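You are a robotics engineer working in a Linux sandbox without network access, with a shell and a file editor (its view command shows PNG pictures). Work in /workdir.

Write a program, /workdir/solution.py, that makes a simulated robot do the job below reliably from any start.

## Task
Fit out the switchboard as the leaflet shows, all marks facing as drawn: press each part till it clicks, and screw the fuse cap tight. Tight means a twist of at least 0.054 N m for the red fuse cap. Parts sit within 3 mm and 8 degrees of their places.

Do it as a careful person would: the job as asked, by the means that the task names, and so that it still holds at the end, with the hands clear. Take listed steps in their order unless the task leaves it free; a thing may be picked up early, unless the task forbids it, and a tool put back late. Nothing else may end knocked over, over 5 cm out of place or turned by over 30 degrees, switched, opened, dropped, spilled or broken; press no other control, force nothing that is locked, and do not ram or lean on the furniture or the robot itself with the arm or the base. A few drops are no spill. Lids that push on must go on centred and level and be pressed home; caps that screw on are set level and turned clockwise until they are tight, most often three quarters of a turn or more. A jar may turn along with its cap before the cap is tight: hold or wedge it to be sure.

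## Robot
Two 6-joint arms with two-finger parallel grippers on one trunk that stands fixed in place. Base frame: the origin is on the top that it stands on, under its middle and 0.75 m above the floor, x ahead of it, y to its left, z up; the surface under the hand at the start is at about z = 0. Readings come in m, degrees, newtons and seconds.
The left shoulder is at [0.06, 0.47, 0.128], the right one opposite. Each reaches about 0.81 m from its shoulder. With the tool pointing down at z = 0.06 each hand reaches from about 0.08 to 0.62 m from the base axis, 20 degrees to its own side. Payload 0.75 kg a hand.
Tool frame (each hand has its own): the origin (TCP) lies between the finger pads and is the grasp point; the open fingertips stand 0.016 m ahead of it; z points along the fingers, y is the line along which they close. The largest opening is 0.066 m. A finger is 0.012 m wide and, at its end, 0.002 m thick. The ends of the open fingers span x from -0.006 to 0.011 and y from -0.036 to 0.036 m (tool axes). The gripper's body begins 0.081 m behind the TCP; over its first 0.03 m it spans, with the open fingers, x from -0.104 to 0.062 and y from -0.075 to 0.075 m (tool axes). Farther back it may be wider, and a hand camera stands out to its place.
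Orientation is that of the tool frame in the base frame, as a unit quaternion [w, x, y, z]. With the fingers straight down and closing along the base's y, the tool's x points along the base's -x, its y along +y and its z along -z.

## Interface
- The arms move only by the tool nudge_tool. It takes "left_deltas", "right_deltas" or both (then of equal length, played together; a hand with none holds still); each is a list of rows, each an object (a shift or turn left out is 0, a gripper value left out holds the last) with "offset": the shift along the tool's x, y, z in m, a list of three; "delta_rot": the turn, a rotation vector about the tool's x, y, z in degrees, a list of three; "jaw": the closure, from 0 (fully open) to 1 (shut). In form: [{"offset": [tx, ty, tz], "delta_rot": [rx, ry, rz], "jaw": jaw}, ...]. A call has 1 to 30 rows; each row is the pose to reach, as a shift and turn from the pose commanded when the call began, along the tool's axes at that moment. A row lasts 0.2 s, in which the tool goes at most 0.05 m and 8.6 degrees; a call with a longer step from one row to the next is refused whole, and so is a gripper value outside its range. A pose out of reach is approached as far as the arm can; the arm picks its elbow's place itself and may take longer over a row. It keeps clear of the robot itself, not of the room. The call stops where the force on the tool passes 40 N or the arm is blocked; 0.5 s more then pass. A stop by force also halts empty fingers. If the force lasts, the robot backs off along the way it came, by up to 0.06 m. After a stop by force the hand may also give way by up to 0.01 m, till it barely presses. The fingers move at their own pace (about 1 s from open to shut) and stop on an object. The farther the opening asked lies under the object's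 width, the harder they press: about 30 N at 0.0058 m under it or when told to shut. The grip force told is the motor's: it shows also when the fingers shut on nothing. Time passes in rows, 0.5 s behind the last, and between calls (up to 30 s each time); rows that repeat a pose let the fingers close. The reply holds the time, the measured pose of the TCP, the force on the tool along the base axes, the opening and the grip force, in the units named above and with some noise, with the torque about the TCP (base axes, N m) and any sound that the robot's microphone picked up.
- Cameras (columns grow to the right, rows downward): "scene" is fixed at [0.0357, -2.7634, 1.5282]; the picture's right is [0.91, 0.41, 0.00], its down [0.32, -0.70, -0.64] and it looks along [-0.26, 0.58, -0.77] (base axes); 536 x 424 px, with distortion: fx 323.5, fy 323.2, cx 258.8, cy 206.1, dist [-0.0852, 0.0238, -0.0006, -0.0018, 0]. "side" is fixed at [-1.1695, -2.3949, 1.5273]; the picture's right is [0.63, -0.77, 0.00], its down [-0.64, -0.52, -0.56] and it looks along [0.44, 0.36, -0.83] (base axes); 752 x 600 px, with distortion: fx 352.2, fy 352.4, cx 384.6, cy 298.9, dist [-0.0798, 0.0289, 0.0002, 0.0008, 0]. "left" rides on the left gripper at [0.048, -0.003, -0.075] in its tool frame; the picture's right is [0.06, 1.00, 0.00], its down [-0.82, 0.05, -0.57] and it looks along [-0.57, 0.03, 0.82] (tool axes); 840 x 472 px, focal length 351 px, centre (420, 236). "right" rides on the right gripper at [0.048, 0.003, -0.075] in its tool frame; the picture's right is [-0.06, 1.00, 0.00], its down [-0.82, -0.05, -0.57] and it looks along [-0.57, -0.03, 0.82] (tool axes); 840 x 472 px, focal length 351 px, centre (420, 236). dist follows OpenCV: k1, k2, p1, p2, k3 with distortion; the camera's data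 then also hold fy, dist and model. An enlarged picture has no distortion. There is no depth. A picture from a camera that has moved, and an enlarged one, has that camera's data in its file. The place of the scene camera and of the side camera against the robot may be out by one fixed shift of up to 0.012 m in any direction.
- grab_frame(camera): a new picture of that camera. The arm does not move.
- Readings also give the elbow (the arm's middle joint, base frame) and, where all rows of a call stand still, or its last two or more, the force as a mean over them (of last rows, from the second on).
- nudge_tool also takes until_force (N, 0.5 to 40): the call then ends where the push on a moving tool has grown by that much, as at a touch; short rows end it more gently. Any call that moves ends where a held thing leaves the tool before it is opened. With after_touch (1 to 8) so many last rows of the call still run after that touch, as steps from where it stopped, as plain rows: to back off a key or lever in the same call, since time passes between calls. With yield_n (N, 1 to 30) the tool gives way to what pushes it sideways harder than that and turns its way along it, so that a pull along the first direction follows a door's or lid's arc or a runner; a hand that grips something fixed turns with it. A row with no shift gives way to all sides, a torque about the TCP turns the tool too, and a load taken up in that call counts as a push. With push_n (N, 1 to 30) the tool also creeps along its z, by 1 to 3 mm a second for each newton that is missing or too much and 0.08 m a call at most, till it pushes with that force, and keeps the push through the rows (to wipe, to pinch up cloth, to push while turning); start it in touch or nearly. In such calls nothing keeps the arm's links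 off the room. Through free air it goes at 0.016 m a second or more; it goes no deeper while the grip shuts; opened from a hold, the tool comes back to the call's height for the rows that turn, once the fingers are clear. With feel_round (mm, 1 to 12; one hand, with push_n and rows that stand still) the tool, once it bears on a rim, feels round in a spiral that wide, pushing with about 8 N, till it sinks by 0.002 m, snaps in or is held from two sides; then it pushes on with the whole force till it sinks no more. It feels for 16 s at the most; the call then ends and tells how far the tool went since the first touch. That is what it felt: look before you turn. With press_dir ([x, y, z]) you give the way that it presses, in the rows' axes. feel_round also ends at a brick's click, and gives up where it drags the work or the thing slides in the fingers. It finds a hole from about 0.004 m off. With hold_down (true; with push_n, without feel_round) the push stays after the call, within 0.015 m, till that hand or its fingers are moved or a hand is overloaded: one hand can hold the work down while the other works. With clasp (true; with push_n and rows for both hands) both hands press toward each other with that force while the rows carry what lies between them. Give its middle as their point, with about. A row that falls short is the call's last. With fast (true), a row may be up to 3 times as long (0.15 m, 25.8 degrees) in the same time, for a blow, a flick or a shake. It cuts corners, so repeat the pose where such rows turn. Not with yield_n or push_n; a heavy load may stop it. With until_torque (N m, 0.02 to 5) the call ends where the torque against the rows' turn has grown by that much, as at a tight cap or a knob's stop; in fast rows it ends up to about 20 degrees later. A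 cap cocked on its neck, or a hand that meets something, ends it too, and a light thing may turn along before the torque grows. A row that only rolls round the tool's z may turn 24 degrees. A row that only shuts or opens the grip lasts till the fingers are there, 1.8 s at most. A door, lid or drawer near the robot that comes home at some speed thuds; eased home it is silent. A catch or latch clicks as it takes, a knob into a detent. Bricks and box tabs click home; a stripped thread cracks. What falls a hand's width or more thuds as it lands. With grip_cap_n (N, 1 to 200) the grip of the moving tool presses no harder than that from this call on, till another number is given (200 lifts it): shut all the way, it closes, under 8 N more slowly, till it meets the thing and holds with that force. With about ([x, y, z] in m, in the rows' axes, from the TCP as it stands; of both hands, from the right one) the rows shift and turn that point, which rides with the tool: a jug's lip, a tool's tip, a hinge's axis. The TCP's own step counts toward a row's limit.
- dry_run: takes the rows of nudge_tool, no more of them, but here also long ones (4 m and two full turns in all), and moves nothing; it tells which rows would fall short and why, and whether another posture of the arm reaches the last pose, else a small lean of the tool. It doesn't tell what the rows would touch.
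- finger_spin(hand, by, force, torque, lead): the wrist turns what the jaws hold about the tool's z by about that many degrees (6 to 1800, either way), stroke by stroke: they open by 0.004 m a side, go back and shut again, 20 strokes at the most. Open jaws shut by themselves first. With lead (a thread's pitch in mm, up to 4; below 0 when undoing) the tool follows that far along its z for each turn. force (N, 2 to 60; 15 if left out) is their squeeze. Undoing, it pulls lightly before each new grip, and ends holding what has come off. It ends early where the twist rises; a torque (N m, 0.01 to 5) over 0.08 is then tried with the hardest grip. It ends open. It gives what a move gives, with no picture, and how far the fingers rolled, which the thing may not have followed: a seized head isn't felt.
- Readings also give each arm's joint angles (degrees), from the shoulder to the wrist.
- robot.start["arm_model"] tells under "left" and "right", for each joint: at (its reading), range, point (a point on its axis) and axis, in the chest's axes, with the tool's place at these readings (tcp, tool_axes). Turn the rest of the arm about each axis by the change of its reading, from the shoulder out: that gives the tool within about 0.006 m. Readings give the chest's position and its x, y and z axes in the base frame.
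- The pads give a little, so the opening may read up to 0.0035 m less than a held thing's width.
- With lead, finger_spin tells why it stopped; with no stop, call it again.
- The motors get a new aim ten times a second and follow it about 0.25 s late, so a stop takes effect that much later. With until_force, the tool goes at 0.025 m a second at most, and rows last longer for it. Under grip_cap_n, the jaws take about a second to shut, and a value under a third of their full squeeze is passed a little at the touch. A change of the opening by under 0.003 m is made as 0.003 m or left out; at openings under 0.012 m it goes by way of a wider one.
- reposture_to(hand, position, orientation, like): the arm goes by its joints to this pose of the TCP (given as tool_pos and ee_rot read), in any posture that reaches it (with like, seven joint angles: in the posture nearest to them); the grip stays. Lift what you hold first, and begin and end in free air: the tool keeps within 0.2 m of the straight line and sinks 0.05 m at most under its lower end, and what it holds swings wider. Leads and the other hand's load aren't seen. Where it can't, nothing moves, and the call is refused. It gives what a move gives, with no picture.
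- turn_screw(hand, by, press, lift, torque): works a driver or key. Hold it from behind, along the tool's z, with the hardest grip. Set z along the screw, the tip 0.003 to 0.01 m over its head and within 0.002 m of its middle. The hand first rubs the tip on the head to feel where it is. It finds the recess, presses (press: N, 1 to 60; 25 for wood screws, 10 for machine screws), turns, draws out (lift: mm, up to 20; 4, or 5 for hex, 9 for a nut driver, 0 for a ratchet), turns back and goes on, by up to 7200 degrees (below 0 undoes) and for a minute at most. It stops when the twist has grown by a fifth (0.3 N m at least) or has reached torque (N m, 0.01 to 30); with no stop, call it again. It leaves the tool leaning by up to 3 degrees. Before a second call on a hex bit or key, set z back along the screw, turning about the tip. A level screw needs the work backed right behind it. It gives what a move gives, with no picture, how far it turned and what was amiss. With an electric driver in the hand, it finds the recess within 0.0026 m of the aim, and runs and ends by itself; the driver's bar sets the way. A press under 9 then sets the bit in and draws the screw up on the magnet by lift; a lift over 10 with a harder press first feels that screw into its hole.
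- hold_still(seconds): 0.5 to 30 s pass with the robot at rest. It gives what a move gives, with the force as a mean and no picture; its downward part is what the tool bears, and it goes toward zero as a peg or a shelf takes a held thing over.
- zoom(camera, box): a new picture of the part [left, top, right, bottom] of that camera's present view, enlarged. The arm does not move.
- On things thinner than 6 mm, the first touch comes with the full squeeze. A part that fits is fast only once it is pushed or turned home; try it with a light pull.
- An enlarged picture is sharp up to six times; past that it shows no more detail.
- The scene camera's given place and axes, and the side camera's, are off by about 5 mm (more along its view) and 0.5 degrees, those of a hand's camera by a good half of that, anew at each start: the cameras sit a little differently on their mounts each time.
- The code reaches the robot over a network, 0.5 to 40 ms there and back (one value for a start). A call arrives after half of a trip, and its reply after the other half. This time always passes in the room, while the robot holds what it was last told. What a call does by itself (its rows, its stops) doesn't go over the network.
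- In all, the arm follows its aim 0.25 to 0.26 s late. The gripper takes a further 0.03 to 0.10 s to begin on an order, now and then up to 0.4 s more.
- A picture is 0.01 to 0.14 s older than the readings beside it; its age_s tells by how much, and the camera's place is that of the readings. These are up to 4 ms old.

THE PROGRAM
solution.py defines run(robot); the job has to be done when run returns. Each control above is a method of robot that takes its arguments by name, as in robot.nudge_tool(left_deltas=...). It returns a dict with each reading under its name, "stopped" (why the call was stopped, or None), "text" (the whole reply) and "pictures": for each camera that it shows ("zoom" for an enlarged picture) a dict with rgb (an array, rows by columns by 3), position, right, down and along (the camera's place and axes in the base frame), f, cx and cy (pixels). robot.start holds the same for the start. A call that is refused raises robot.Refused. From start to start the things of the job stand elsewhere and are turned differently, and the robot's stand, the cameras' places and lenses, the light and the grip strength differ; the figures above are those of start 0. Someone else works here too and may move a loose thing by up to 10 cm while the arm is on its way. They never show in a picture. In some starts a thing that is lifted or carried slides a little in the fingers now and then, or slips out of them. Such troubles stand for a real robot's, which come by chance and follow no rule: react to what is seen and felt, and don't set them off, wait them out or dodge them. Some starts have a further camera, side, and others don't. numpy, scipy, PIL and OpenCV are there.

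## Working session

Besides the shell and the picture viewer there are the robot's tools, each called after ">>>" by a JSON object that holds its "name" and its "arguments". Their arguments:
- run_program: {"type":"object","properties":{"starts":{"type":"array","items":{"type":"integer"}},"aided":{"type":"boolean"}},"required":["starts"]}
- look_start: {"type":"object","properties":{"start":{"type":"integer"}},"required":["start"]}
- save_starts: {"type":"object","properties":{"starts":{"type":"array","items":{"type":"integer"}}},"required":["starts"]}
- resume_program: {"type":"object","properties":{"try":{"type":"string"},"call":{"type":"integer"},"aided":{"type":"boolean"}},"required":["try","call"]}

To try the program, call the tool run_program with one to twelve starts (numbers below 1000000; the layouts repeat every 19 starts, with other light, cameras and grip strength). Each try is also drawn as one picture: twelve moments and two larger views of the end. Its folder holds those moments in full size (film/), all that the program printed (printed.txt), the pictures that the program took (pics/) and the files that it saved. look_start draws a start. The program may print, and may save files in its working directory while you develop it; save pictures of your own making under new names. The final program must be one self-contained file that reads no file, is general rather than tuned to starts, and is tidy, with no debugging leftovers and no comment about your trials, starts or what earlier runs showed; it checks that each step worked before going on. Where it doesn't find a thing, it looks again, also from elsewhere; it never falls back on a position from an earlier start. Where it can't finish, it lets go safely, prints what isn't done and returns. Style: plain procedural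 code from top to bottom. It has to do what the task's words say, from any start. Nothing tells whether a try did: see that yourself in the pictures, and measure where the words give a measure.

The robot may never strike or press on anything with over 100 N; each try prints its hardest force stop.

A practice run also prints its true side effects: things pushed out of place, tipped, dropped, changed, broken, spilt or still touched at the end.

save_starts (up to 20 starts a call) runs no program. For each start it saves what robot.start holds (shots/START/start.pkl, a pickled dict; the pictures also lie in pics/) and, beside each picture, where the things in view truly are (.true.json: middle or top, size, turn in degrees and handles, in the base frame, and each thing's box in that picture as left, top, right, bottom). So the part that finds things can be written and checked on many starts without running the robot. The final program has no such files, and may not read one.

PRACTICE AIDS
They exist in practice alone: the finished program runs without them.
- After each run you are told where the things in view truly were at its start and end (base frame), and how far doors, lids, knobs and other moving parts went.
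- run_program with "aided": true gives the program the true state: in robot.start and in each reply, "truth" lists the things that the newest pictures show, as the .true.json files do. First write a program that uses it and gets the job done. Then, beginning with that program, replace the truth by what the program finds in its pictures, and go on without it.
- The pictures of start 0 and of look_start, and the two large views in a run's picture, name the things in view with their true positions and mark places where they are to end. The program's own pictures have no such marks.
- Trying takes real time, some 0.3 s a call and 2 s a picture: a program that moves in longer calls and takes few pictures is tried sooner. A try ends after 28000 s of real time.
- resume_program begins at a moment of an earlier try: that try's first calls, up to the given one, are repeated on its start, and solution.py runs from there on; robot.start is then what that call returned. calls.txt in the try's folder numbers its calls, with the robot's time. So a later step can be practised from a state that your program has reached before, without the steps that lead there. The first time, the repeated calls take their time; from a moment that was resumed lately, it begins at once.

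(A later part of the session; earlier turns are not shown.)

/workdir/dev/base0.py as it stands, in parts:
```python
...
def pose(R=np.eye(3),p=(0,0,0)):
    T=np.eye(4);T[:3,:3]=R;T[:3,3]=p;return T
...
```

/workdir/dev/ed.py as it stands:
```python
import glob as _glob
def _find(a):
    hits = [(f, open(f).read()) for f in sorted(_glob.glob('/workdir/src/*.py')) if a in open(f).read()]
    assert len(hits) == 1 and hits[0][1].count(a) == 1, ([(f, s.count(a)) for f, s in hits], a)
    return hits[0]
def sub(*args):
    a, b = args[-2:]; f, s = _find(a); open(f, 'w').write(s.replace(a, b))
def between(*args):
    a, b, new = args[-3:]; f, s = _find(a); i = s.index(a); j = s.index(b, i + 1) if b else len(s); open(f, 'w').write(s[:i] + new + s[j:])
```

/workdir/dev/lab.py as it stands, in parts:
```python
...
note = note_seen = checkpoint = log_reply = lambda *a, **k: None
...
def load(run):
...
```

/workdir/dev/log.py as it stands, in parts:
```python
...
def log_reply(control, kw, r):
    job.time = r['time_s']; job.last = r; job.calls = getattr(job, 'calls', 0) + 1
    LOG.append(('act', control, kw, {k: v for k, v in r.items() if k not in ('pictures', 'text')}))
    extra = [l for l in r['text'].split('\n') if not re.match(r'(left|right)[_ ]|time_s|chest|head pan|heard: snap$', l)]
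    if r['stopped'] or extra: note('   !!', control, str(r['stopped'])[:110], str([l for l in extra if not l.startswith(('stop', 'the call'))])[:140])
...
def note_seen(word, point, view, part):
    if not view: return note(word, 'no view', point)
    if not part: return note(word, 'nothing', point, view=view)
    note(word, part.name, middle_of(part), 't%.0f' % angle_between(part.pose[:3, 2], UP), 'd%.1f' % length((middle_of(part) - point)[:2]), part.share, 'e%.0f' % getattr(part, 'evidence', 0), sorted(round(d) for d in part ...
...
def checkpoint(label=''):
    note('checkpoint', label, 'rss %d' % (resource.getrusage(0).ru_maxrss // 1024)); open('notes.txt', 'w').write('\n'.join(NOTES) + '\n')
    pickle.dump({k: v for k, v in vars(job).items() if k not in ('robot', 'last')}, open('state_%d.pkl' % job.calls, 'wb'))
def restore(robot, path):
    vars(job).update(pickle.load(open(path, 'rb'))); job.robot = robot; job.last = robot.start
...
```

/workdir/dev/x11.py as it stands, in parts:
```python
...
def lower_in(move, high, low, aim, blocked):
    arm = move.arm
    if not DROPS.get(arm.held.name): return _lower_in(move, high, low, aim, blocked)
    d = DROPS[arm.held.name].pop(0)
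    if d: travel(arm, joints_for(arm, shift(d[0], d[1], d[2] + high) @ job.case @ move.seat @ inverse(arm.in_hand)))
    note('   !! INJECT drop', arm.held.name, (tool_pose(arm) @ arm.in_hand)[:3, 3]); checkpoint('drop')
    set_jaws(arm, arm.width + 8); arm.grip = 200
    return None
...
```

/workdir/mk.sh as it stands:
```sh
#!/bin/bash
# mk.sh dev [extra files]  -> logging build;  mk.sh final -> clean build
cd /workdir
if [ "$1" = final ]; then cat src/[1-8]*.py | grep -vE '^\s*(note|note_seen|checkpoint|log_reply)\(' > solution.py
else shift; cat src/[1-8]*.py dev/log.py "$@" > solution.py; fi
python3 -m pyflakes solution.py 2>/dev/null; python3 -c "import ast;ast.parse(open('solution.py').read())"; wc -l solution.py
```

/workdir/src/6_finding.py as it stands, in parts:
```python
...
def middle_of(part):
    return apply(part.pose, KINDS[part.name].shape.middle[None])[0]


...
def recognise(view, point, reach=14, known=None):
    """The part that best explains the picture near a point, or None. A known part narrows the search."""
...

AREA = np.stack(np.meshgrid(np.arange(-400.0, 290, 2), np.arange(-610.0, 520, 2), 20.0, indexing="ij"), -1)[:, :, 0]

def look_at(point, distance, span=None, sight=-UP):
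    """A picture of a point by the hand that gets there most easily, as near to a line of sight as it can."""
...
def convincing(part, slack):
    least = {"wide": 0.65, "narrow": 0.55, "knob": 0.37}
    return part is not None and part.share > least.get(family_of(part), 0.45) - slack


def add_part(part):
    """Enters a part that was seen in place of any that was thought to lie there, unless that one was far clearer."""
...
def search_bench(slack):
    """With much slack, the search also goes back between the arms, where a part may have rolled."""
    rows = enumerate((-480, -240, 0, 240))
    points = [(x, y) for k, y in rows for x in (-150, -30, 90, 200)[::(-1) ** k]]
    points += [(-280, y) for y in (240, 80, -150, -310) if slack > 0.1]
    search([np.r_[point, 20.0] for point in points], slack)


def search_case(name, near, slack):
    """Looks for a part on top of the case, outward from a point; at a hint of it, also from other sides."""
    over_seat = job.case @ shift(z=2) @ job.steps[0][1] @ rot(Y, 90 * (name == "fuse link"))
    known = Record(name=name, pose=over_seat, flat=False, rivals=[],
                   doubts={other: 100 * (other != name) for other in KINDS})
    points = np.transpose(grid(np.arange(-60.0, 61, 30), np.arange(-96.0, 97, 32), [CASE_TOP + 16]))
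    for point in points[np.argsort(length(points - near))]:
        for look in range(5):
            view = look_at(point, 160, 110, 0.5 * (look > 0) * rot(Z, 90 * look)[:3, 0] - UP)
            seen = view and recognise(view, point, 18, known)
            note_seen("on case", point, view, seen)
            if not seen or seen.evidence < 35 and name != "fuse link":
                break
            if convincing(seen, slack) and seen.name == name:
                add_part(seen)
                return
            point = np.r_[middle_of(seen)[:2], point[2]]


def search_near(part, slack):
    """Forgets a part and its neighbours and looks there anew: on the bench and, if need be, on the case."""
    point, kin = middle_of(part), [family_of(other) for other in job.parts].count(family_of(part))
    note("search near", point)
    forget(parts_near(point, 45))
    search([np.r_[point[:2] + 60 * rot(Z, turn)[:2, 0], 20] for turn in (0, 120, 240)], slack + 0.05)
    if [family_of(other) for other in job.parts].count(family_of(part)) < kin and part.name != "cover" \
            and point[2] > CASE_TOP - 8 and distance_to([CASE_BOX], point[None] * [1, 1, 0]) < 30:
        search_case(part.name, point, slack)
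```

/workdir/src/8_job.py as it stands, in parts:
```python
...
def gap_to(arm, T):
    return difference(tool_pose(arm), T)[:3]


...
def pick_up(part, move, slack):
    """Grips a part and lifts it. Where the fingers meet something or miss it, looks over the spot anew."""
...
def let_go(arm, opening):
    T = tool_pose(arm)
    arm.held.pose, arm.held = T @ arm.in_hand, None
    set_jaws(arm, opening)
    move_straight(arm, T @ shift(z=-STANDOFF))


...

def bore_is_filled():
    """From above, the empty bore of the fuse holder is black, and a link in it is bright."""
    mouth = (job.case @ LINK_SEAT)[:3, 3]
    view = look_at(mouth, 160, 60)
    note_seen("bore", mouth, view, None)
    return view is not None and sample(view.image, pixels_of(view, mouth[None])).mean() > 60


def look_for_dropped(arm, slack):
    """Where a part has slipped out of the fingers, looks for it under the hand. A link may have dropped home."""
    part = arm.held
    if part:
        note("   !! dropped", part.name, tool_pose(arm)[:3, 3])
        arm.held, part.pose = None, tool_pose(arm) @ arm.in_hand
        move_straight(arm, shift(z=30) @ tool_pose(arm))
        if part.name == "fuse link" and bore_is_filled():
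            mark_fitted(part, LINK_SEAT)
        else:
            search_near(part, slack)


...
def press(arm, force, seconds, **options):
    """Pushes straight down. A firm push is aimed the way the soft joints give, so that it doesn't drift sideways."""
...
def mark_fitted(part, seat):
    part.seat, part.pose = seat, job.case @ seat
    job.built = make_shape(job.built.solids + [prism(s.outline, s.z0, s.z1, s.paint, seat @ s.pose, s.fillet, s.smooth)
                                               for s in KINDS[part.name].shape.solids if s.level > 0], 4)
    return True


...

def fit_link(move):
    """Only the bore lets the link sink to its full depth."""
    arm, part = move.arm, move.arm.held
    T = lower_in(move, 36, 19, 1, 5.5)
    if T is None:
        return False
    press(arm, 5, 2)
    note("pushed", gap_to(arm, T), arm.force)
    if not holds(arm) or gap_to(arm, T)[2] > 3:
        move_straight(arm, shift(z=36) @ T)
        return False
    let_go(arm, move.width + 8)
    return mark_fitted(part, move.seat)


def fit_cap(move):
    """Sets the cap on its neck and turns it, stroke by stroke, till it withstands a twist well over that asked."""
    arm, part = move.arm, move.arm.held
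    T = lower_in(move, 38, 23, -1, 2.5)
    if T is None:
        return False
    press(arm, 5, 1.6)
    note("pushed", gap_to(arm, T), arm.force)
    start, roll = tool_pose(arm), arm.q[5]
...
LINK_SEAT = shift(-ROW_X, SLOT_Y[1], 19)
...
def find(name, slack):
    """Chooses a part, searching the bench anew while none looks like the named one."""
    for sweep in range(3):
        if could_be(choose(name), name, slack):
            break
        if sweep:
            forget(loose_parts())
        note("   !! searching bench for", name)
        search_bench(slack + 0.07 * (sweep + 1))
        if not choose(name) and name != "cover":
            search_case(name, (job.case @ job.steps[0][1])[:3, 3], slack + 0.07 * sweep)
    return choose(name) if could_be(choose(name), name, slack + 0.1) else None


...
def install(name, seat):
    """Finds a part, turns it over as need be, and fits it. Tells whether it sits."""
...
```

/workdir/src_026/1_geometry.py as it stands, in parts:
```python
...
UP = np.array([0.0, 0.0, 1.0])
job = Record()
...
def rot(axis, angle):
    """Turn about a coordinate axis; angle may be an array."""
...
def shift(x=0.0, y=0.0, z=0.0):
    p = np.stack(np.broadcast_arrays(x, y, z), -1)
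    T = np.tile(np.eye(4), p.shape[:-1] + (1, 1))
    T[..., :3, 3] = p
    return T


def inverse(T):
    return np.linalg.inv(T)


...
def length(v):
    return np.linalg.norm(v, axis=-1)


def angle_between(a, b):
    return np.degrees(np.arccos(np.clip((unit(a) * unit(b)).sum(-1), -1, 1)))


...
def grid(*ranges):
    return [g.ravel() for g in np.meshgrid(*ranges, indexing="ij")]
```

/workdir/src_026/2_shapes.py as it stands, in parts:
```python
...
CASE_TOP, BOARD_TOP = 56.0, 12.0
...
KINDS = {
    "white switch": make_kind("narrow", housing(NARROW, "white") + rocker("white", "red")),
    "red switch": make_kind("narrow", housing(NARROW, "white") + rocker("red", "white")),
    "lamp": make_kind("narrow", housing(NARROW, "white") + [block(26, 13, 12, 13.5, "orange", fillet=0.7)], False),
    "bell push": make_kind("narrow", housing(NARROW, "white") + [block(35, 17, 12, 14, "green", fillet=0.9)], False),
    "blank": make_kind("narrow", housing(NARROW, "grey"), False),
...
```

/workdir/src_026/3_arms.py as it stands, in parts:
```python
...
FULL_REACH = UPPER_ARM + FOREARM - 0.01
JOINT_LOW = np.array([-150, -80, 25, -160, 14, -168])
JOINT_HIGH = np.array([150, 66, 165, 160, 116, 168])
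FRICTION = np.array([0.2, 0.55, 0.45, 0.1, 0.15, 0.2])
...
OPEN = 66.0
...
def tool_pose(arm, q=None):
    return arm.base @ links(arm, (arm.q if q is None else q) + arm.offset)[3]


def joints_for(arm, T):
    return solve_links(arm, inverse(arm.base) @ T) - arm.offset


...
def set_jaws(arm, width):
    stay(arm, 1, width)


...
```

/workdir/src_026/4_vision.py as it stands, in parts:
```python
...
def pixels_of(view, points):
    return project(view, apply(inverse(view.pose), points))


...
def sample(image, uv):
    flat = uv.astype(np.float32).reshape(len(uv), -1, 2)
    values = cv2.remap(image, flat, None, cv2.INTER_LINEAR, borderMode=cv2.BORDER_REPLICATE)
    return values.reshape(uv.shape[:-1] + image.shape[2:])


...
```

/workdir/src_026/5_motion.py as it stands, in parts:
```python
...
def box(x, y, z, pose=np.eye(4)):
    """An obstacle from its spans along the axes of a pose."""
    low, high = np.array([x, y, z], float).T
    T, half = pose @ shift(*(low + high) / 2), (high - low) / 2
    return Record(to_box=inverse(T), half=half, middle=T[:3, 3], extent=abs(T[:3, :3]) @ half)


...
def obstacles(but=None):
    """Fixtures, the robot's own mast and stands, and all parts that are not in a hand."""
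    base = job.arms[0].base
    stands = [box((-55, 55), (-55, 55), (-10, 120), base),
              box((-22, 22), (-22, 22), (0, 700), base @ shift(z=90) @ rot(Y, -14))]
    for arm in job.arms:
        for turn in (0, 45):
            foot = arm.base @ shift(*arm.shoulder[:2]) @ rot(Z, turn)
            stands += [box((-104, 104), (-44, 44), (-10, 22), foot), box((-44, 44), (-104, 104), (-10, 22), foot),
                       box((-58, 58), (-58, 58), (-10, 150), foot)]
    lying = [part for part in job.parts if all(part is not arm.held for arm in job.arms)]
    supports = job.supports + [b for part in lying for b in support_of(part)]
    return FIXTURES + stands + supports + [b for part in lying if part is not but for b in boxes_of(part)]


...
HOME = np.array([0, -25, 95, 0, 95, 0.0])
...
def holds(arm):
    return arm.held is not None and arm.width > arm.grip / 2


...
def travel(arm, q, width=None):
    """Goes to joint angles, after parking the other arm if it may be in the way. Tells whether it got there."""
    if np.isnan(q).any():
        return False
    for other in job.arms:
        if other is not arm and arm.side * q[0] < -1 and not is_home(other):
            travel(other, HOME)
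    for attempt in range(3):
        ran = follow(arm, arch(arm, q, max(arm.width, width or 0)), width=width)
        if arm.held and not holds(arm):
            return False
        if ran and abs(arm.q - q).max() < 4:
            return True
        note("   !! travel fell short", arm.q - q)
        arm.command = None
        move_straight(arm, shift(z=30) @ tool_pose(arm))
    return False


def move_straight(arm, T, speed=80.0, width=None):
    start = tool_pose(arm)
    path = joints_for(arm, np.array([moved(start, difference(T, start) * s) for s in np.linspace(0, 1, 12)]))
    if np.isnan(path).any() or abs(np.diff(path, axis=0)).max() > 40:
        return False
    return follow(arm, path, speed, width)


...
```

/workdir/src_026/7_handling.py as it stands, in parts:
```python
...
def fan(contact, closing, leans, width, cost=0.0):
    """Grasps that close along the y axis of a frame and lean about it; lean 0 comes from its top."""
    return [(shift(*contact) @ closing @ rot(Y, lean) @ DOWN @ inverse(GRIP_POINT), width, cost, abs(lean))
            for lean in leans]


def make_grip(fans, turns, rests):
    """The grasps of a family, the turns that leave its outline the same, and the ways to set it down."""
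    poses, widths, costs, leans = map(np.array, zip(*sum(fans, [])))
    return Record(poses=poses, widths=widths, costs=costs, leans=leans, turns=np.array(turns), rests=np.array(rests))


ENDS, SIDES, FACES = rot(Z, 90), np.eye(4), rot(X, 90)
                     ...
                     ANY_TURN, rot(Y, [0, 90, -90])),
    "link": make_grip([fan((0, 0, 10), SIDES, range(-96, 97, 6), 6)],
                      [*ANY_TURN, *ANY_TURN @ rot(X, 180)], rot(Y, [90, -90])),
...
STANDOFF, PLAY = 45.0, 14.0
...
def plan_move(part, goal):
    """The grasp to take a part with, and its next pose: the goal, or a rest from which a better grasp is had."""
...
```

View /workdir/v/a.jpg

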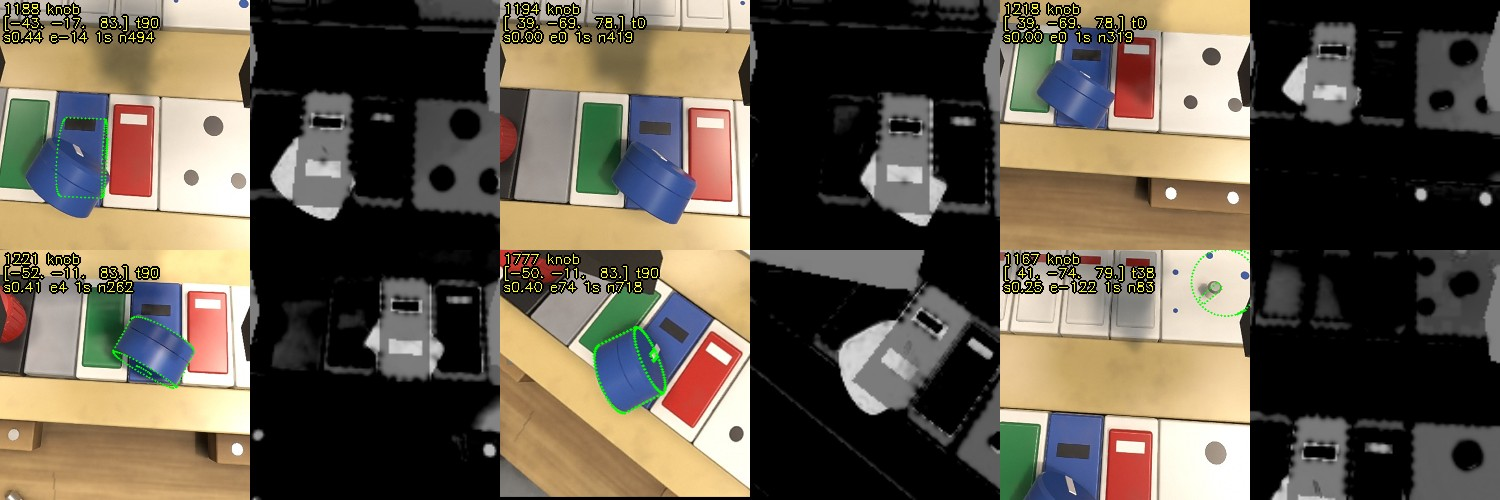

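```bash
cd /workdir && python3 - <<'EOF'
exec(open('dev/ed.py').read())
sub('JOINT_LOW = np.array([-150,','JOINT_LOW = np.array([-125,')
sub('JOINT_HIGH = np.array([150,','JOINT_HIGH = np.array([125,')
sub('''    """Fixtures, the robot's own mast and stands, and all parts that are not in a hand."""''','''    """Fixtures, the wall, the robot's own mast and stands, and all parts that are not in a hand."""''')
sub('''    stands = [box((-55, 55), (-55, 55), (-10, 120), base),
''','''    stands = [box((-900, 900), (735, 900), (-10, 900), base), box((-55, 55), (-55, 55), (-10, 120), base),
''')
sub('''        arm.command = None
        move_straight(arm, shift(z=30) @ tool_pose(arm))
    return False
''','''        arm.command, met_something = None, "force" in job.stop
        move_straight(arm, shift(z=30) @ tool_pose(arm))
        if met_something:
            break
    return False
''')
sub('np.arange(-400.0, 290, 2)','np.arange(-310.0, 290, 2)')
sub('''    points += [(-280, y) for y in (240, 80, -150, -310) if slack > 0.1]''','''    points += [(-250, y) for y in (120, -170) if slack > 0.1]''')
between('def search_case(name, near, slack):','def search_near','''def search_case(name, near, slack):
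    """Looks for a part on top of the case, outward from a point. With slack, or at a hint of it, from a slant."""
    over_seat = job.case @ shift(z=2) @ job.steps[0][1] @ rot(Y, 90 * (name == "fuse link"))
    known = Record(name=name, pose=over_seat, flat=False, rivals=[],
                   doubts={other: 100 * (other != name) for other in KINDS})
    points = np.transpose(grid(np.arange(-60.0, 61, 30), np.arange(-96.0, 97, 32), [CASE_TOP + 16]))
    for point in points[np.argsort(length(points - near))]:
        for look in range(5):
            aside = rot(Z, 137 * job.searches + 90 * look)[:3, 0] * (look > 0 or slack > 0.06)
            view = look_at(point, 160, 110, 0.5 * aside - UP)
            seen = view and recognise(view, point, 18, known)
            note_seen("on case", point, view, seen)
            if not seen or seen.evidence < 35 and name != "fuse link":
                break
            if convincing(seen, slack) and seen.name == name:
                add_part(seen)
                return
            point = np.r_[middle_of(seen)[:2], point[2]]


''')
sub('''(job.case @ job.steps[0][1])[:3, 3], slack + 0.07 * sweep)''','''(job.case @ job.steps[0][1])[:3, 3], slack + 0.07 * sweep)''')
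sub('SIDES, range(-96, 97, 6), 6)],','SIDES, range(-96, 13, 6), 6)],')
between('def bore_is_filled():','def look_for_dropped','''def bore_is_filled():
    """From above, the empty bore of the fuse holder is black, and a link in it is bright from one side or another."""
    mouth = (job.case @ LINK_SEAT)[:3, 3]
    for lean in (0, 0.3, -0.3):
        view = look_at(mouth, 160, 60, np.array([lean, 0, -1]))
        note("bore", view and sample(view.image, pixels_of(view, mouth[None])).mean(), view=view)
        if view and sample(view.image, pixels_of(view, mouth[None])).mean() > 65:
            return True
    return False


''')
between('def fit_link(move):','def fit_cap','''def fit_link(move):
    """Lowers the link to its full depth, lets go, and looks whether it stands in the bore."""
    arm, part = move.arm, move.arm.held
    T = lower_in(move, 36, 19, 1, 5.5)
    if T is None:
        return False
    press(arm, 5, 2)
    note("pushed", gap_to(arm, T), arm.force)
    if not holds(arm) or gap_to(arm, T)[2] > 3 or length(gap_to(arm, T)[:2]) > 4:
        move_straight(arm, shift(z=36) @ T)
        return False
    let_go(arm, move.width + 8)
    if bore_is_filled():
        return mark_fitted(part, move.seat)
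    search_near(part, 0)
    return False


''')
EOF
cat > dev/p9.py <<'EOF'
exec(open('/workdir/dev/lab.py').read())
load('024_start120'); rng=np.random.default_rng(0)
vars(job).update(pickle.load(open('/workdir/runs/028_start120/state_724.pkl','rb')))
p=[p for p in job.parts if p.name=='fuse link'][0]; goal=job.case@LINK_SEAT
def show(tag):
    t=time.time(); m=plan_move(p,goal)
    if not m: return print(tag,'NONE')
    G=m.target@m.grasp; v=inverse(m.grasp)[:3,2]
    print(tag,m.arm.name,'final' if m.final else 'relay','pick slant %.0f'%angle_between((p.pose@m.grasp)[:3,2],-UP),'fit slant %.0f'%angle_between(G[:3,2],-UP),'q',joints_for(m.arm,G).round(),'%.1fs'%(time.time()-t))
show('stand'); p.in_stand=False
for pos in ([-24,105,67],[0,0,67],[-26,41,72],[-100,160,15],[-160,100,3],[0,-250,15],[120,50,15]):
    for yaw in (0,50,100,140):
        p.pose=shift(*pos)@rot(Z,yaw)@rot(X,90); show(f'{pos} {yaw}')
EOF
python3 dev/p9.py
```

```text
stand left final pick slant 0 fit slant 0 q [-54.   9. 104.   1.  64.   2.] 0.4s
[-24, 105, 67] 0 left final pick slant 36 fit slant 54 q [-34.  31.  88. -37.  97. 134.] 0.2s
[-24, 105, 67] 50 left final pick slant 39 fit slant 54 q [-34.  31.  88. -37.  97. 134.] 0.2s
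[-24, 105, 67] 100 left final pick slant 61 fit slant 30 q [-43.  -2. 124. -32.  38.  66.] 0.2s
[-24, 105, 67] 140 left final pick slant 55 fit slant 36 q [-40.  -3. 128. -44.  36.  78.] 0.2s
[0, 0, 67] 0 NONE
[0, 0, 67] 50 NONE
[0, 0, 67] 100 NONE
[0, 0, 67] 140 NONE
[-26, 41, 72] 0 left final pick slant 55 fit slant 36 q [-40.  -3. 128. -44.  36.  78.] 0.2s
[-26, 41, 72] 50 left final pick slant 50 fit slant 42 q [-33.  14. 109. -41.  70. 117.] 0.2s
[-26, 41, 72] 100 left final pick slant 48 fit slant 42 q [-33.  14. 109. -41.  70. 117.] 0.2s
[-26, 41, 72] 140 left final pick slant 44 fit slant 48 q [-33.  22.  99. -40.  84. 127.] 0.2s
[-100, 160, 15] 0 NONE
[-100, 160, 15] 50 NONE
[-100, 160, 15] 100 NONE
[-100, 160, 15] 140 NONE
[-160, 100, 3] 0 NONE
[-160, 100, 3] 50 NONE
[-160, 100, 3] 100 NONE
[-160, 100, 3] 140 NONE
[0, -250, 15] 0 NONE
[0, -250, 15] 50 NONE
[0, -250, 15] 100 NONE
[0, -250, 15] 140 NONE
[120, 50, 15] 0 NONE
[120, 50, 15] 50 NONE
[120, 50, 15] 100 NONE
[120, 50, 15] 140 NONE
```

```bash
cd /workdir && python3 - <<'EOF'
exec(open('dev/ed.py').read())
sub('''    "link": make_grip([fan((0, 0, 10), SIDES, range(-96, 13, 6), 6)],
''','''    "link": make_grip([fan((0, 0, 10), SIDES, range(-24, 13, 6), 6), fan((-3, 0, 10), SIDES, range(-66, -29, 6), 6),
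                       fan((-1, 0, 10), SIDES, range(-96, -71, 6), 6)],
''')
EOF
python3 dev/p9.py
```

```text
stand left final pick slant 0 fit slant 0 q [-54.   9. 104.   1.  64.   2.] 0.4s
[-24, 105, 67] 0 left final pick slant 54 fit slant 36 q [-39.  -3. 128. -44.  36.  79.] 0.2s
[-24, 105, 67] 50 left final pick slant 36 fit slant 54 q [-34.  31.  87. -37.  98. 134.] 0.2s
[-24, 105, 67] 100 left final pick slant 48 fit slant 42 q [-33.  14. 108. -41.  71. 117.] 0.2s
[-24, 105, 67] 140 left final pick slant 54 fit slant 36 q [-39.  -3. 128. -44.  36.  79.] 0.2s
[0, 0, 67] 0 right final pick slant 48 fit slant 42 q [ 68.  41.  62.   8.  35. -15.] 0.2s
[0, 0, 67] 50 left final pick slant 36 fit slant 54 q [-34.  31.  87. -37.  98. 134.] 0.2s
[0, 0, 67] 100 right final pick slant 42 fit slant 48 q [ 64.  41.  65.  36.  34. -52.] 0.2s
[0, 0, 67] 140 left final pick slant 42 fit slant 48 q [-32.  22.  99. -40.  84. 127.] 0.2s
[-26, 41, 72] 0 right final pick slant 42 fit slant 48 q [ 64.  41.  65.  36.  34. -52.] 0.2s
[-26, 41, 72] 50 left final pick slant 48 fit slant 42 q [-33.  14. 108. -41.  71. 117.] 0.2s
[-26, 41, 72] 100 left final pick slant 60 fit slant 30 q [-42.  -3. 125. -32.  38.  66.] 0.2s
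[-26, 41, 72] 140 left final pick slant 54 fit slant 36 q [-39.  -3. 128. -44.  36.  79.] 0.2s
[-100, 160, 15] 0 left relay pick slant 0 fit slant 0 q [-79.  36.  78.   1.  63. -22.] 1.5s
[-100, 160, 15] 50 left relay pick slant 6 fit slant 6 q [-78.  40.  71.  -1.  72. -21.] 1.5s
[-100, 160, 15] 100 left final pick slant 36 fit slant 54 q [-34.  31.  87. -37.  98. 134.] 0.4s
[-100, 160, 15] 140 left final pick slant 48 fit slant 42 q [-33.  14. 108. -41.  71. 117.] 0.4s
[-160, 100, 3] 0 left relay pick slant 0 fit slant 0 q [-72.   4. 130.   1.  43.  24.] 1.8s
[-160, 100, 3] 50 left relay pick slant 0 fit slant 0 q [-79.  36.  78.   1.  63. -22.] 1.6s
[-160, 100, 3] 100 left final pick slant 42 fit slant 48 q [-32.  22.  99. -40.  84. 127.] 0.5s
[-160, 100, 3] 140 left relay pick slant 0 fit slant 0 q [-79.  36.  78.   1.  63. -22.] 1.7s
[0, -250, 15] 0 right final pick slant 42 fit slant 48 q [ 64.  41.  65.  36.  34. -52.] 0.4s
[0, -250, 15] 50 right final pick slant 42 fit slant 48 q [ 64.  41.  65.  36.  34. -52.] 0.4s
[0, -250, 15] 100 right final pick slant 48 fit slant 42 q [ 68.  41.  62.   8.  35. -15.] 0.4s
[0, -250, 15] 140 right relay pick slant 0 fit slant 0 q [ 55.   6. 123.   1.  50.  -8.] 0.5s
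[120, 50, 15] 0 left final pick slant 36 fit slant 54 q [-34.  31.  87. -37.  98. 134.] 0.3s
[120, 50, 15] 50 left relay pick slant 0 fit slant 0 q [-79.  36.  78.   1.  63. -22.] 1.5s
[120, 50, 15] 100 left relay pick slant 0 fit slant 0 q [-79.  36.  78.   1.  63. -22.] 1.5s
[120, 50, 15] 140 left relay pick slant 0 fit slant 0 q [-79.  36.  78.   1.  63. -22.] 1.5s
```

```bash
cd /workdir && cat > dev/x12.py <<'EOF'


# stress test: drops the link again and again, then cap and knob (resume at the cover's checkpoint)
STATE = '/workdir/runs/024_start120/state_702.pkl'
LINK = [(-20, -230, 60), (-39.3, 56.3, 104), (10, 20, 112), (-100, 250, 60), (-160, 60, 50), (60, -200, 70)]
DROPS = {'fuse link': [], 'fuse cap': [(-20, 75, 112)], 'knob': [(10, -30, 108), (-20, 20, 110)]}
_lower_in = lower_in
def lower_in(move, high, low, aim, blocked):
    arm = move.arm
    if not DROPS.get(arm.held.name): return _lower_in(move, high, low, aim, blocked)
    d = DROPS[arm.held.name].pop(0)
    T = job.case @ move.seat; T[:3, 3] = d
    travel(arm, joints_for(arm, T @ inverse(arm.in_hand)))
    note('   !! INJECT drop', arm.held.name, (tool_pose(arm) @ arm.in_hand)[:3, 3]); checkpoint('drop')
    set_jaws(arm, arm.width + 8); arm.grip = 200
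    return None
def _run(robot):
    restore(robot, STATE); job.calls = 702
    while job.steps:
        name, seat = job.steps[0]
        built = job.built
        if not install(name, seat): note('   !! GAVE UP', name); print('gave up', name)
        elif name == 'fuse link' and LINK:
            note('   !! LINK FITTED'); job.built = built; job.failures = []
            part = [p for p in job.parts if p.name == name and p.seat is not None][0]; part.seat = None
            move = plan_move(part, job.case @ seat)
            travel(move.arm, joints_for(move.arm, part.pose @ move.grasp @ shift(z=-STANDOFF)), OPEN)
            if pick_up(part, move, 0):
                move.seat = seat; DROPS[name].append(LINK.pop(0)); lower_in(move, 0, 0, 0, 0); look_for_dropped(move.arm, 0)
                if part.seat is not None:
                    note('   !! FELL HOME'); job.built = built; part.seat = None
                    move = plan_move(part, job.case @ seat)
                    travel(move.arm, joints_for(move.arm, part.pose @ move.grasp @ shift(z=-STANDOFF)), OPEN)
                    if pick_up(part, move, 0):
                        move.seat = seat; DROPS[name].append(LINK.pop(0)); lower_in(move, 0, 0, 0, 0); look_for_dropped(move.arm, 0)
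            continue
        del job.steps[0]
    print(DROPS, LINK)
EOF
sed -i "s/|head pan|heard: snap\$'/|head pan|stops so far|heard: snap\$'/" dev/log.py; ./mk.sh dev dev/x12.py
```

```text
1974 solution.py
```

>>> {"name": "resume_program", "arguments": {"try": "024_start120", "call": 702}}

```text
start 120: the program ran to its end; ended at 4752 s after 2047 calls; force stops 0; side effects: none; picture: runs/029_start120/film.png
truly, at the start (base frame, m): ceramic fuse link middle [0.264, 0.285, 0.028], turned -90.0 degrees; white switch middle [0.183, -0.037, 0.017], turned -178.0 degrees; white switch middle [0.186, -0.121, 0.016], turned 167.0 degrees; white switch middle [0.502, -0.223, 0.023], turned 37.0 degrees; white switch middle [0.408, -0.125, 0.023], turned -82.0 degrees; white switch middle [0.473, -0.093, 0.023], turned 14.0 degrees; white switch middle [0.298, -0.134, 0.023], turned -80.0 degrees; fan regulator middle [0.467, 0.133, 0.032], turned -22.0 degrees; orange pilot lamp middle [0.509, -0.298, 0.023], turned -145.0 degrees; black fuse holder middle [0.343, -0.258, 0.023], turned 27.0 degrees; grey blank middle [0.275, -0.321, 0.023], turned -23.0 degrees; green bell push middle [0.27, -0.049, 0.023], turned -155.0 degrees; blue charging port middle [0.437, -0.314, 0.023], turned -15.0 degrees; red switch middle [0.335, -0.058, 0.023], turned 8.0 degrees; three-pin outlet middle [0.46, 0.029, 0.027], turned 55.0 degrees; gold cover frame middle [0.394, 0.395, 0.03], turned -90.0 degrees
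truly, at the end (base frame, m): ceramic fuse link middle [0.345, 0.102, 0.07], turned 3.0 degrees; white switch middle [0.373, 0.19, 0.055], turned -90.0 degrees; white switch middle [0.373, 0.077, 0.055], turned -90.0 degrees; white switch middle [0.373, 0.099, 0.055], turned -90.0 degrees; white switch middle [0.373, 0.122, 0.056], turned -90.0 degrees; white switch middle [0.373, 0.167, 0.055], turned -90.0 degrees; white switch middle [0.373, 0.144, 0.056], turned -90.0 degrees; fan regulator middle [0.373, 0.043, 0.058], turned -90.0 degrees; orange pilot lamp middle [0.295, 0.189, 0.053], turned -90.0 degrees; black fuse holder middle [0.295, 0.167, 0.057], turned -92.0 degrees; grey blank middle [0.295, 0.144, 0.054], turned 90.0 degrees; green bell push middle [0.295, 0.122, 0.055], turned -90.0 degrees; blue charging port middle [0.295, 0.099, 0.054], turned -90.0 degrees; red switch middle [0.295, 0.076, 0.055], turned -90.0 degrees; three-pin outlet middle [0.295, 0.043, 0.053], turned -90.0 degrees; gold cover frame middle [0.334, 0.11, 0.06], turned -90.0 degrees
gave up fuse link
{'fuse link': [], 'fuse cap': [], 'knob': []} [(-100, 250, 60), (-160, 60, 50), (60, -200, 70)]
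```

```bash
cd /workdir && wc -l runs/029_start120/notes.txt && sed -n '12,$p' runs/029_start120/notes.txt | grep -v "on case nothing\|clue nothing\| plan \|checkpoint drop\|search near" | cut -c1-125 | head -170
```

```text
829 runs/029_start120/notes.txt
723 1406 checkpoint ==== fuse link rss 164
725 1409 review fuse link [-70.1 175.1  28. ] t0 d0.2 0.59 e77 [] #25
728 1415 at grasp [-0.3  0.2 -0.7] [ 1.6 -2.9 -0.8]
729 1416 gripped 5.00 32.80
732 1420 in hand [ 7.9 -0.4  0.  -1.7  1.9  0. ] 0.70 10.83 #33
734 1422 in hand [-0.1 -0.3 -0.3 -0.3 -1.2  0.1] 0.74 1.12 #36
735 1422 case [ 0.7 -0.8 -0.1 -0.1  0.   0.1] 0.48 #38
742 1431 hover [-0.3  0.4 -0.5] [-0.8  0.5 -0.7] [-54.1   9.  100.8   1.5  69.    1.8]
743 1434 down [-0.3  0.2  0.5] [ 1.  -0.4  0. ]
744 1436 pushed [ 0.4 -0.6 -1.7] [-1.5  0.6  6.1]
749 1441 bore 183.64754 #53
749 1441    !! LINK FITTED
753 1449 at grasp [0.5 0.5 0.3] [-0.1  1.4 -0.7]
754 1450 gripped 5.00 32.80
755 1452    !! INJECT drop fuse link [-36.8  54.6 118.7]
756 1453    !! dropped fuse link [-35.3  51.8 140.7]
759 1456 bore 38.269367 #64
761 1458 bore 1.9791833 #67
763 1461 bore 11.81757 #70
777 1482 on case fuse link [-57.9  67.7  71.2] t85 d4.3 0.67 e67 [] #88
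777 1482 checkpoint ==== fuse link rss 164
779 1488 review fuse link [-54.6  65.6  76.7] t82 d3.9 0.70 e67 [] #91
781 1490 review fuse link [-57.6  66.3  72.4] t84 d3.1 0.60 e48 [] #94
783 1493 review fuse link [-55.4  65.3  76. ] t82 d2.5 0.69 e63 [] #97
788 1501 at grasp [ 0.7  0.1 -0.6] [ 1.6 -1.8 -0.8]
789 1502 gripped 0.00 24.30
789 1502    !! grasp failed
799 1517 on case fuse link [-57.3  68.8  71.8] t90 d5.5 0.58 e43 [] #114
802 1526 review fuse link [-59.   68.1  71.8] t90 d1.9 0.55 e51 [] #118
806 1532 at grasp [-0.2 -0.4  0.3] [-0.3  0.4  0.7]
807 1533 gripped 5.00 33.10
810 1540 in hand [ 2.3 -0.3 -4.1  0.3 -4.1 -1.3] 0.73 7.33 #127
812 1542 in hand [ 2.3 -0.3 -4.1  0.2 -3.7 -1.5] 0.69 7.18 #130
813 1542 case [-0.7 -1.   0.1 -0.   0.1  0.1] 0.51 #132
819 1550 hover [-0.   0.4  0.3] [ 0.5 -0.5  2.9] [-34.9  10.6 107.4 -37.9  70.7 113. ]
820 1552 down [-8.5 -9.5 13.8] [-6.6  0.1 13.1]
821 1560    !! nudge_tool stopped in row 5 (left hand): it sank and bears again, or is held from two sides; the commanded pos
821 1560    !! felt [-7.9 -6.3  6.1] [-2.3  0.4 -0.3]
825 1565 in hand [ 6.   0.   0.   0.2  3.1 -0.4] 0.46 7.88 #145
827 1566 in hand [-1.4  0.2 -2.   0.  11.8 -0.5] 0.43 6.09 #148
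828 1566 case [ 0.  -1.  -0.   0.1  0.2 -0. ] 0.54 #150
832 1573 hover [-0.6 -0.1 -0.1] [ 1.  -0.6  0.3] [-30.2  15.  107.9 -47.2  76.  122.5]
833 1575 down [ 2.8 -0.2  6.6] [ 0.  -0.3  5.1]
834 1592    !! nudge_tool None ['the left tool went since the first touch: [0.0009, -0.0021, -0.008]']
834 1592    !! felt [ 3.7 -2.9 -1.8] [ 3.9  5.4 11.2]
836 1595 pushed [ 3.9 -3.  -1.8] [-2.   2.9  6.8]
840 1603 in hand [ 0.6  0.4  2.  -0.1  1.1  0.2] 0.45 2.37 #163
842 1604 in hand [ 1.   0.4  0.8  0.3 -1.5 -0.3] 0.45 2.73 #166
846 1610 set down [ 0.  -1.5  3. ] [-0.6  2.   7.7] 5.10
850 1616 review fuse link [-58.2  63.6  68.4] t83 d3.7 0.50 e45 [] #175
854 1630 review fuse link [-59.2  63.   74.4] t86 d1.2 0.67 e72 [] #180
856 1632 review fuse link [-59.6  61.8  75.1] t85 d1.3 0.67 e66 [] #183
865 1646 at grasp [-0.5  0.4  0.2] [3.2 4.9 0.6]
866 1647 gripped 0.00 25.80
866 1647    !! grasp failed
877 1668 on case fuse link [-64.9  60.7  69.6] t80 d5.9 0.71 e76 [] #205
880 1677 review fuse link [-65.   59.9  71.9] t79 d0.8 0.69 e72 [] #209
886 1687 at grasp [-0.4 -0.3  0.6] [-2.2 -3.9 -0.3]
887 1688 gripped 4.70 32.90
890 1695 in hand [ 0.7  0.3 -0.9 -0.2 -3.1  0.1] 0.70 2.94 #220
891 1695 case [ 0.  -0.5 -0.1  0.1  0.2  0.5] 0.33 #222
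897 1703 hover [0.2 0.  0.5] [0.2 0.3 1.1] [ 64.1  41.9  58.6  28.5  41.  -44.5]
898 1705 down [ 1.1 -0.1  6.8] [1.5 0.7 2.2]
899 1710    !! nudge_tool stopped in row 5 (right hand): it sank and bears again, or is held from two sides; the commanded po
899 1710    !! felt [ 1.1 -1.5 -1.8] [-1.6 -2.6  0.6]
901 1713 pushed [ 1.5 -0.6 -1.7] [-2.3 -7.2  7.3]
907 1725 bore 124.88766 #239
907 1725    !! LINK FITTED
911 1733 at grasp [0.6 0.6 0.3] [ 1.2 -1.2  0.1]
912 1734 gripped 5.10 33.00
914 1742    !! INJECT drop fuse link [-38.6  57.5 105.4]
915 1743    !! dropped fuse link [-41.6  59.4 127.7]
918 1747 bore 57.803432 #251
920 1749 bore 66.348404 #254
920 1749    !! FELL HOME
924 1760 at grasp [0.  0.5 0.3] [-1.1  1.9 -0.3]
925 1760 gripped 10.80 32.90
925 1760    !! grasp failed
945 1791 on case fuse link [ 1.9 70.8 66.8] t90 d7.0 0.62 e48 [] #285
945 1791 checkpoint ==== fuse link rss 173
948 1803 review fuse link [ 1.4 69.9 66.9] t90 d1.0 0.58 e47 [] #289
957 1815 at grasp [ 2.1 -0.3  2.6] [4.5 1.  5.6]
958 1816 gripped 5.10 33.40
961 1823 in hand [ 0.8  0.2 -0.1  0.3  0.  -1.6] 0.66 1.97 #303
962 1823 case [-0.8 -0.3  0.3  0.   0.1  0. ] 0.41 #305
970 1833 hover [0.5 0.3 0.5] [ 0.3  0.5 -0.7] [-33.8  29.   86.5 -37.2  99.5 133.6]
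971 1835 down [0.3 0.  4.8] [1.  0.5 2.3]
972 1837 pushed [ 0.7 -0.1  4. ] [0.4 1.5 5.8]
976 1845 in hand [ 0.  -0.2  0.  -0.3 -0.7  0.1] 0.63 0.72 #320
977 1847 set down [0.2 0.2 1.2] [ 0.8 -1.1 -1. ] 5.00
982 1862 review fuse link [ 1.7 75.9 71.7] t97 d5.0 0.55 e42 [] #327
984 1865 review fuse link [ 1.6 74.  67.8] t94 d1.9 0.59 e46 [] #330
986 1867 review fuse link [ 2.5 73.8 67.4] t94 d0.9 0.55 e44 [] #333
989 1873 at grasp [ 0.6 -0.1  0.4] [ 0.1 -0.7  0.1]
990 1874 gripped 4.80 32.90
994 1885 in hand [ 1.6  0.  -0.   0.2 -0.  -0.1] 0.68 2.07 #342
995 1885 case [-0.5 -0.5  0.1  0.1  0.  -0. ] 0.44 #344
997 1888 hover [-0.3  0.1  0.1] [0.6 0.8 0. ] [-32.6  19.8  97.9 -39.6  85.8 124.7]
998 1891 down [ 0.3 -0.4  3.9] [ 1.2 -1.   2. ]
999 1893 pushed [ 0.7 -0.8  3.4] [-0.9  0.6  6.5]
1004 1906 in hand [-0.1 -0.4 -0.1  0.2 -0.2 -0.2] 0.68 0.69 #354
1005 1908 set down [ 0.5 -0.4  0.7] [ 0.4 -1.5  0.9] 5.00
1009 1912 review fuse link [ 2.  74.6 67.5] t94 d1.0 0.54 e44 [] #360
1013 1919 at grasp [ 0.7 -0.3  0.7] [ 1.1 -1.8  0.1]
1014 1920 gripped 4.60 33.50
1018 1931 in hand [ 1.7 -0.1 -2.   0.2 -3.2  0. ] 0.73 4.59 #370
1020 1933 in hand [ 1.7 -0.1 -2.1  0.3 -3.4  0.1] 0.68 4.75 #373
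1021 1933 case [-0.9 -0.5 -0.4 -0.   0.   0.3] 0.49 #375
1028 1943 hover [ 0.3  0.4 -0.3] [ 2.  -0.1  0.2] [-33.7  18.4  98.9 -38.1  83.6 123. ]
1029 1945 down [1.6 0.8 4.3] [-0.1  1.6  3.1]
1030 1948 pushed [1.8 0.6 4.1] [0.8 2.5 7.9]
1035 1960 in hand [ 0.  -0.1 -0.  -0.1  0.2  0.5] 0.66 0.40 #390
1038 1964 set down [-0.6  0.1 -0.7] [-0.8 -0.1 -0.7] 5.00
1042 1970 review fuse link [ 2.5 73.2 67. ] t90 d1.7 0.55 e30 [] #398
1045 1979 review fuse link [ 2.5 72.5 66.9] t90 d0.6 0.59 e44 [] #402
1049 1986 at grasp [-0.2 -0.3  3.6] [-3.3  3.6  7.2]
1050 1987 gripped 4.50 32.50
1053 1992 in hand [ 1.8 -0.1 -0.1 -0.2  0.9  0.7] 0.53 2.87 #411
1055 1995 set down [ 0.3 -0.4  1.5] [ 0.5 -2.  -0.3] 4.40
1060 2007 review fuse link [-168.2 -114.9    3. ] t90 d1.6 0.55 e55 [] #419
1069 2019 at grasp [-1.4  1.5  1.1] [-0.1  0.   2. ]
1070 2020 gripped 5.00 32.80
1073 2027 in hand [ 1.6  0.4 -4.1  0.1 -7.7  0.2] 0.71 7.69 #433
1075 2029 in hand [ 0.9  0.4 -2.2  0.2 -4.8  0.2] 0.65 4.71 #436
1076 2029 case [-1.   1.  -0.3  0.1  0.  -0. ] 0.42 #438
1084 2040 hover [ 0.3 -0.8 -3.6] [-0.4 -0.8  0.1] [ 80.2  50.2  46.1 -43.3  56.7  61.7]
1087 2043 in hand [-0.   0.1 -0.  -0.   0.1  0.3] 0.68 0.19 #450
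1088 2043 case [-0.9  1.  -0.2  0.1  0.   0.1] 0.44 #452
1094 2051 hover [ 0.3 -0.4  0.4] [-1.  -9.2 -0.9] [ 80.2  49.8  46.2 -43.2  56.5  61.3]
1095 2054 down [1.2 0.3 6. ] [-0.6 -1.8  0.5]
1096 2071    !! nudge_tool None ['the right tool went since the first touch: [-0.0068, -0.0066, -0.006]']
1096 2071    !! felt [-5.4 -5.8 -0.1] [ 3.6 12.9  7.3]
1098 2074 pushed [-4.8 -4.3 -0.5] [-0.7  2.1  5.4]
1102 2082 in hand [-0.7 -0.2 -0.1  0.9 -8.3 -1.7] 0.77 3.05 #467
1104 2084 in hand [-0.6 -0.2 -0.1  0.9 -8.3 -1.7] 0.77 3.08 #470
1105 2086 set down [ 0.1 -0.2  1.1] [-1.3 -1.6  1.5] 5.10
1109 2092 review fuse link [-159.6 -112.5    3.1] t90 d1.6 0.60 e59 [] #476
1111 2096 review fuse link [-159.5 -112.7    3.1] t90 d0.2 0.57 e60 [] #479
1117 2104 at grasp [1.7 0.8 3. ] [ 0.6 -6.3  9.8]
1118 2105 gripped 5.00 32.90
1121 2112 in hand [ 0.7  0.  -2.1  0.7 -4.7 -1.3] 0.69 4.81 #490
1123 2113 in hand [ 0.8  0.  -2.2  0.9 -4.9 -1.5] 0.68 5.16 #493
1124 2113 case [-1.3  1.1 -0.2  0.1 -0.   0.1] 0.40 #495
1132 2124 hover [0.4 0.3 1.5] [0.7 0.6 0.1] [ 79.9  48.8  47.6 -42.8  54.8  63.9]
1133 2126 down [ 3.6  2.5 16.8] [1.9 5.1 5.2]
1134 2132    !! nudge_tool stopped in row 5 (right hand): it sank and bears again, or is held from two sides; the commanded p
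1134 2132    !! felt [ 3.2 -0.9  7.5] [-0.3 -3.3 -0.8]
1138 2136 in hand [ 0.8  0.6 -2.  -0.6  3.3  1.9] 0.70 3.09 #510
1140 2138 in hand [ 0.8  0.5 -2.  -0.6  3.3  2. ] 0.68 3.07 #513
1141 2138 case [-1.2  0.9 -0.2 -0.  -0.2  0. ] 0.43 #515
1145 2144 hover [-0.1  0.2 -0.8] [ 0.7  4.  -0.9] [ 80.6  48.6  50.3 -48.4  53.   67. ]
1146 2146 down [ 1.9  2.4 15.9] [-0.6 -1.   4.4]
1147 2150    !! nudge_tool stopped in row 5 (right hand): it sank and bears again, or is held from two sides; the commanded p
1147 2150    !! felt [2.1 0.2 8.9] [ 0.5 -3.2 -0.8]
1151 2155 in hand [ 1.  -0.  -4.  -0.1  6.2  0.4] 0.73 3.72 #526
1153 2157 in hand [-0.4 -0.   0.9  0.1 10.9 -0. ] 0.69 4.75 #529
1154 2157 case [-1.2  0.9 -0.2  0.  -0.   0.1] 0.46 #531
1162 2168 hover [ 0.5 -0.1  0.7] [ 0.2  4.5 -1.1] [ 82.5  46.4  60.8 -68.4  48.3  86.4]
1163 2170 down [0.9 0.  3.6] [0.1 2.1 0.3]
1164 2172 pushed [1.8 0.5 0.1] [-2.3 -3.6  6.1]
1170 2185 bore 150.65404 #548
1170 2185    !! LINK FITTED
1174 2193 at grasp [-0.2  0.2  0.3] [-1.6  0.8 -0.3]
1175 2194 gripped 5.00 33.20
1177 2201    !! INJECT drop fuse link [  8.6  19.  112.2]
1178 2202    !! dropped fuse link [  5.8  18.8 134.6]
1181 2206 bore 46.270016 #560
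1183 2208 bore 7.741902 #563
1185 2210 bore 5.088221 #566
1261 2306 checkpoint ==== fuse link rss 180
```

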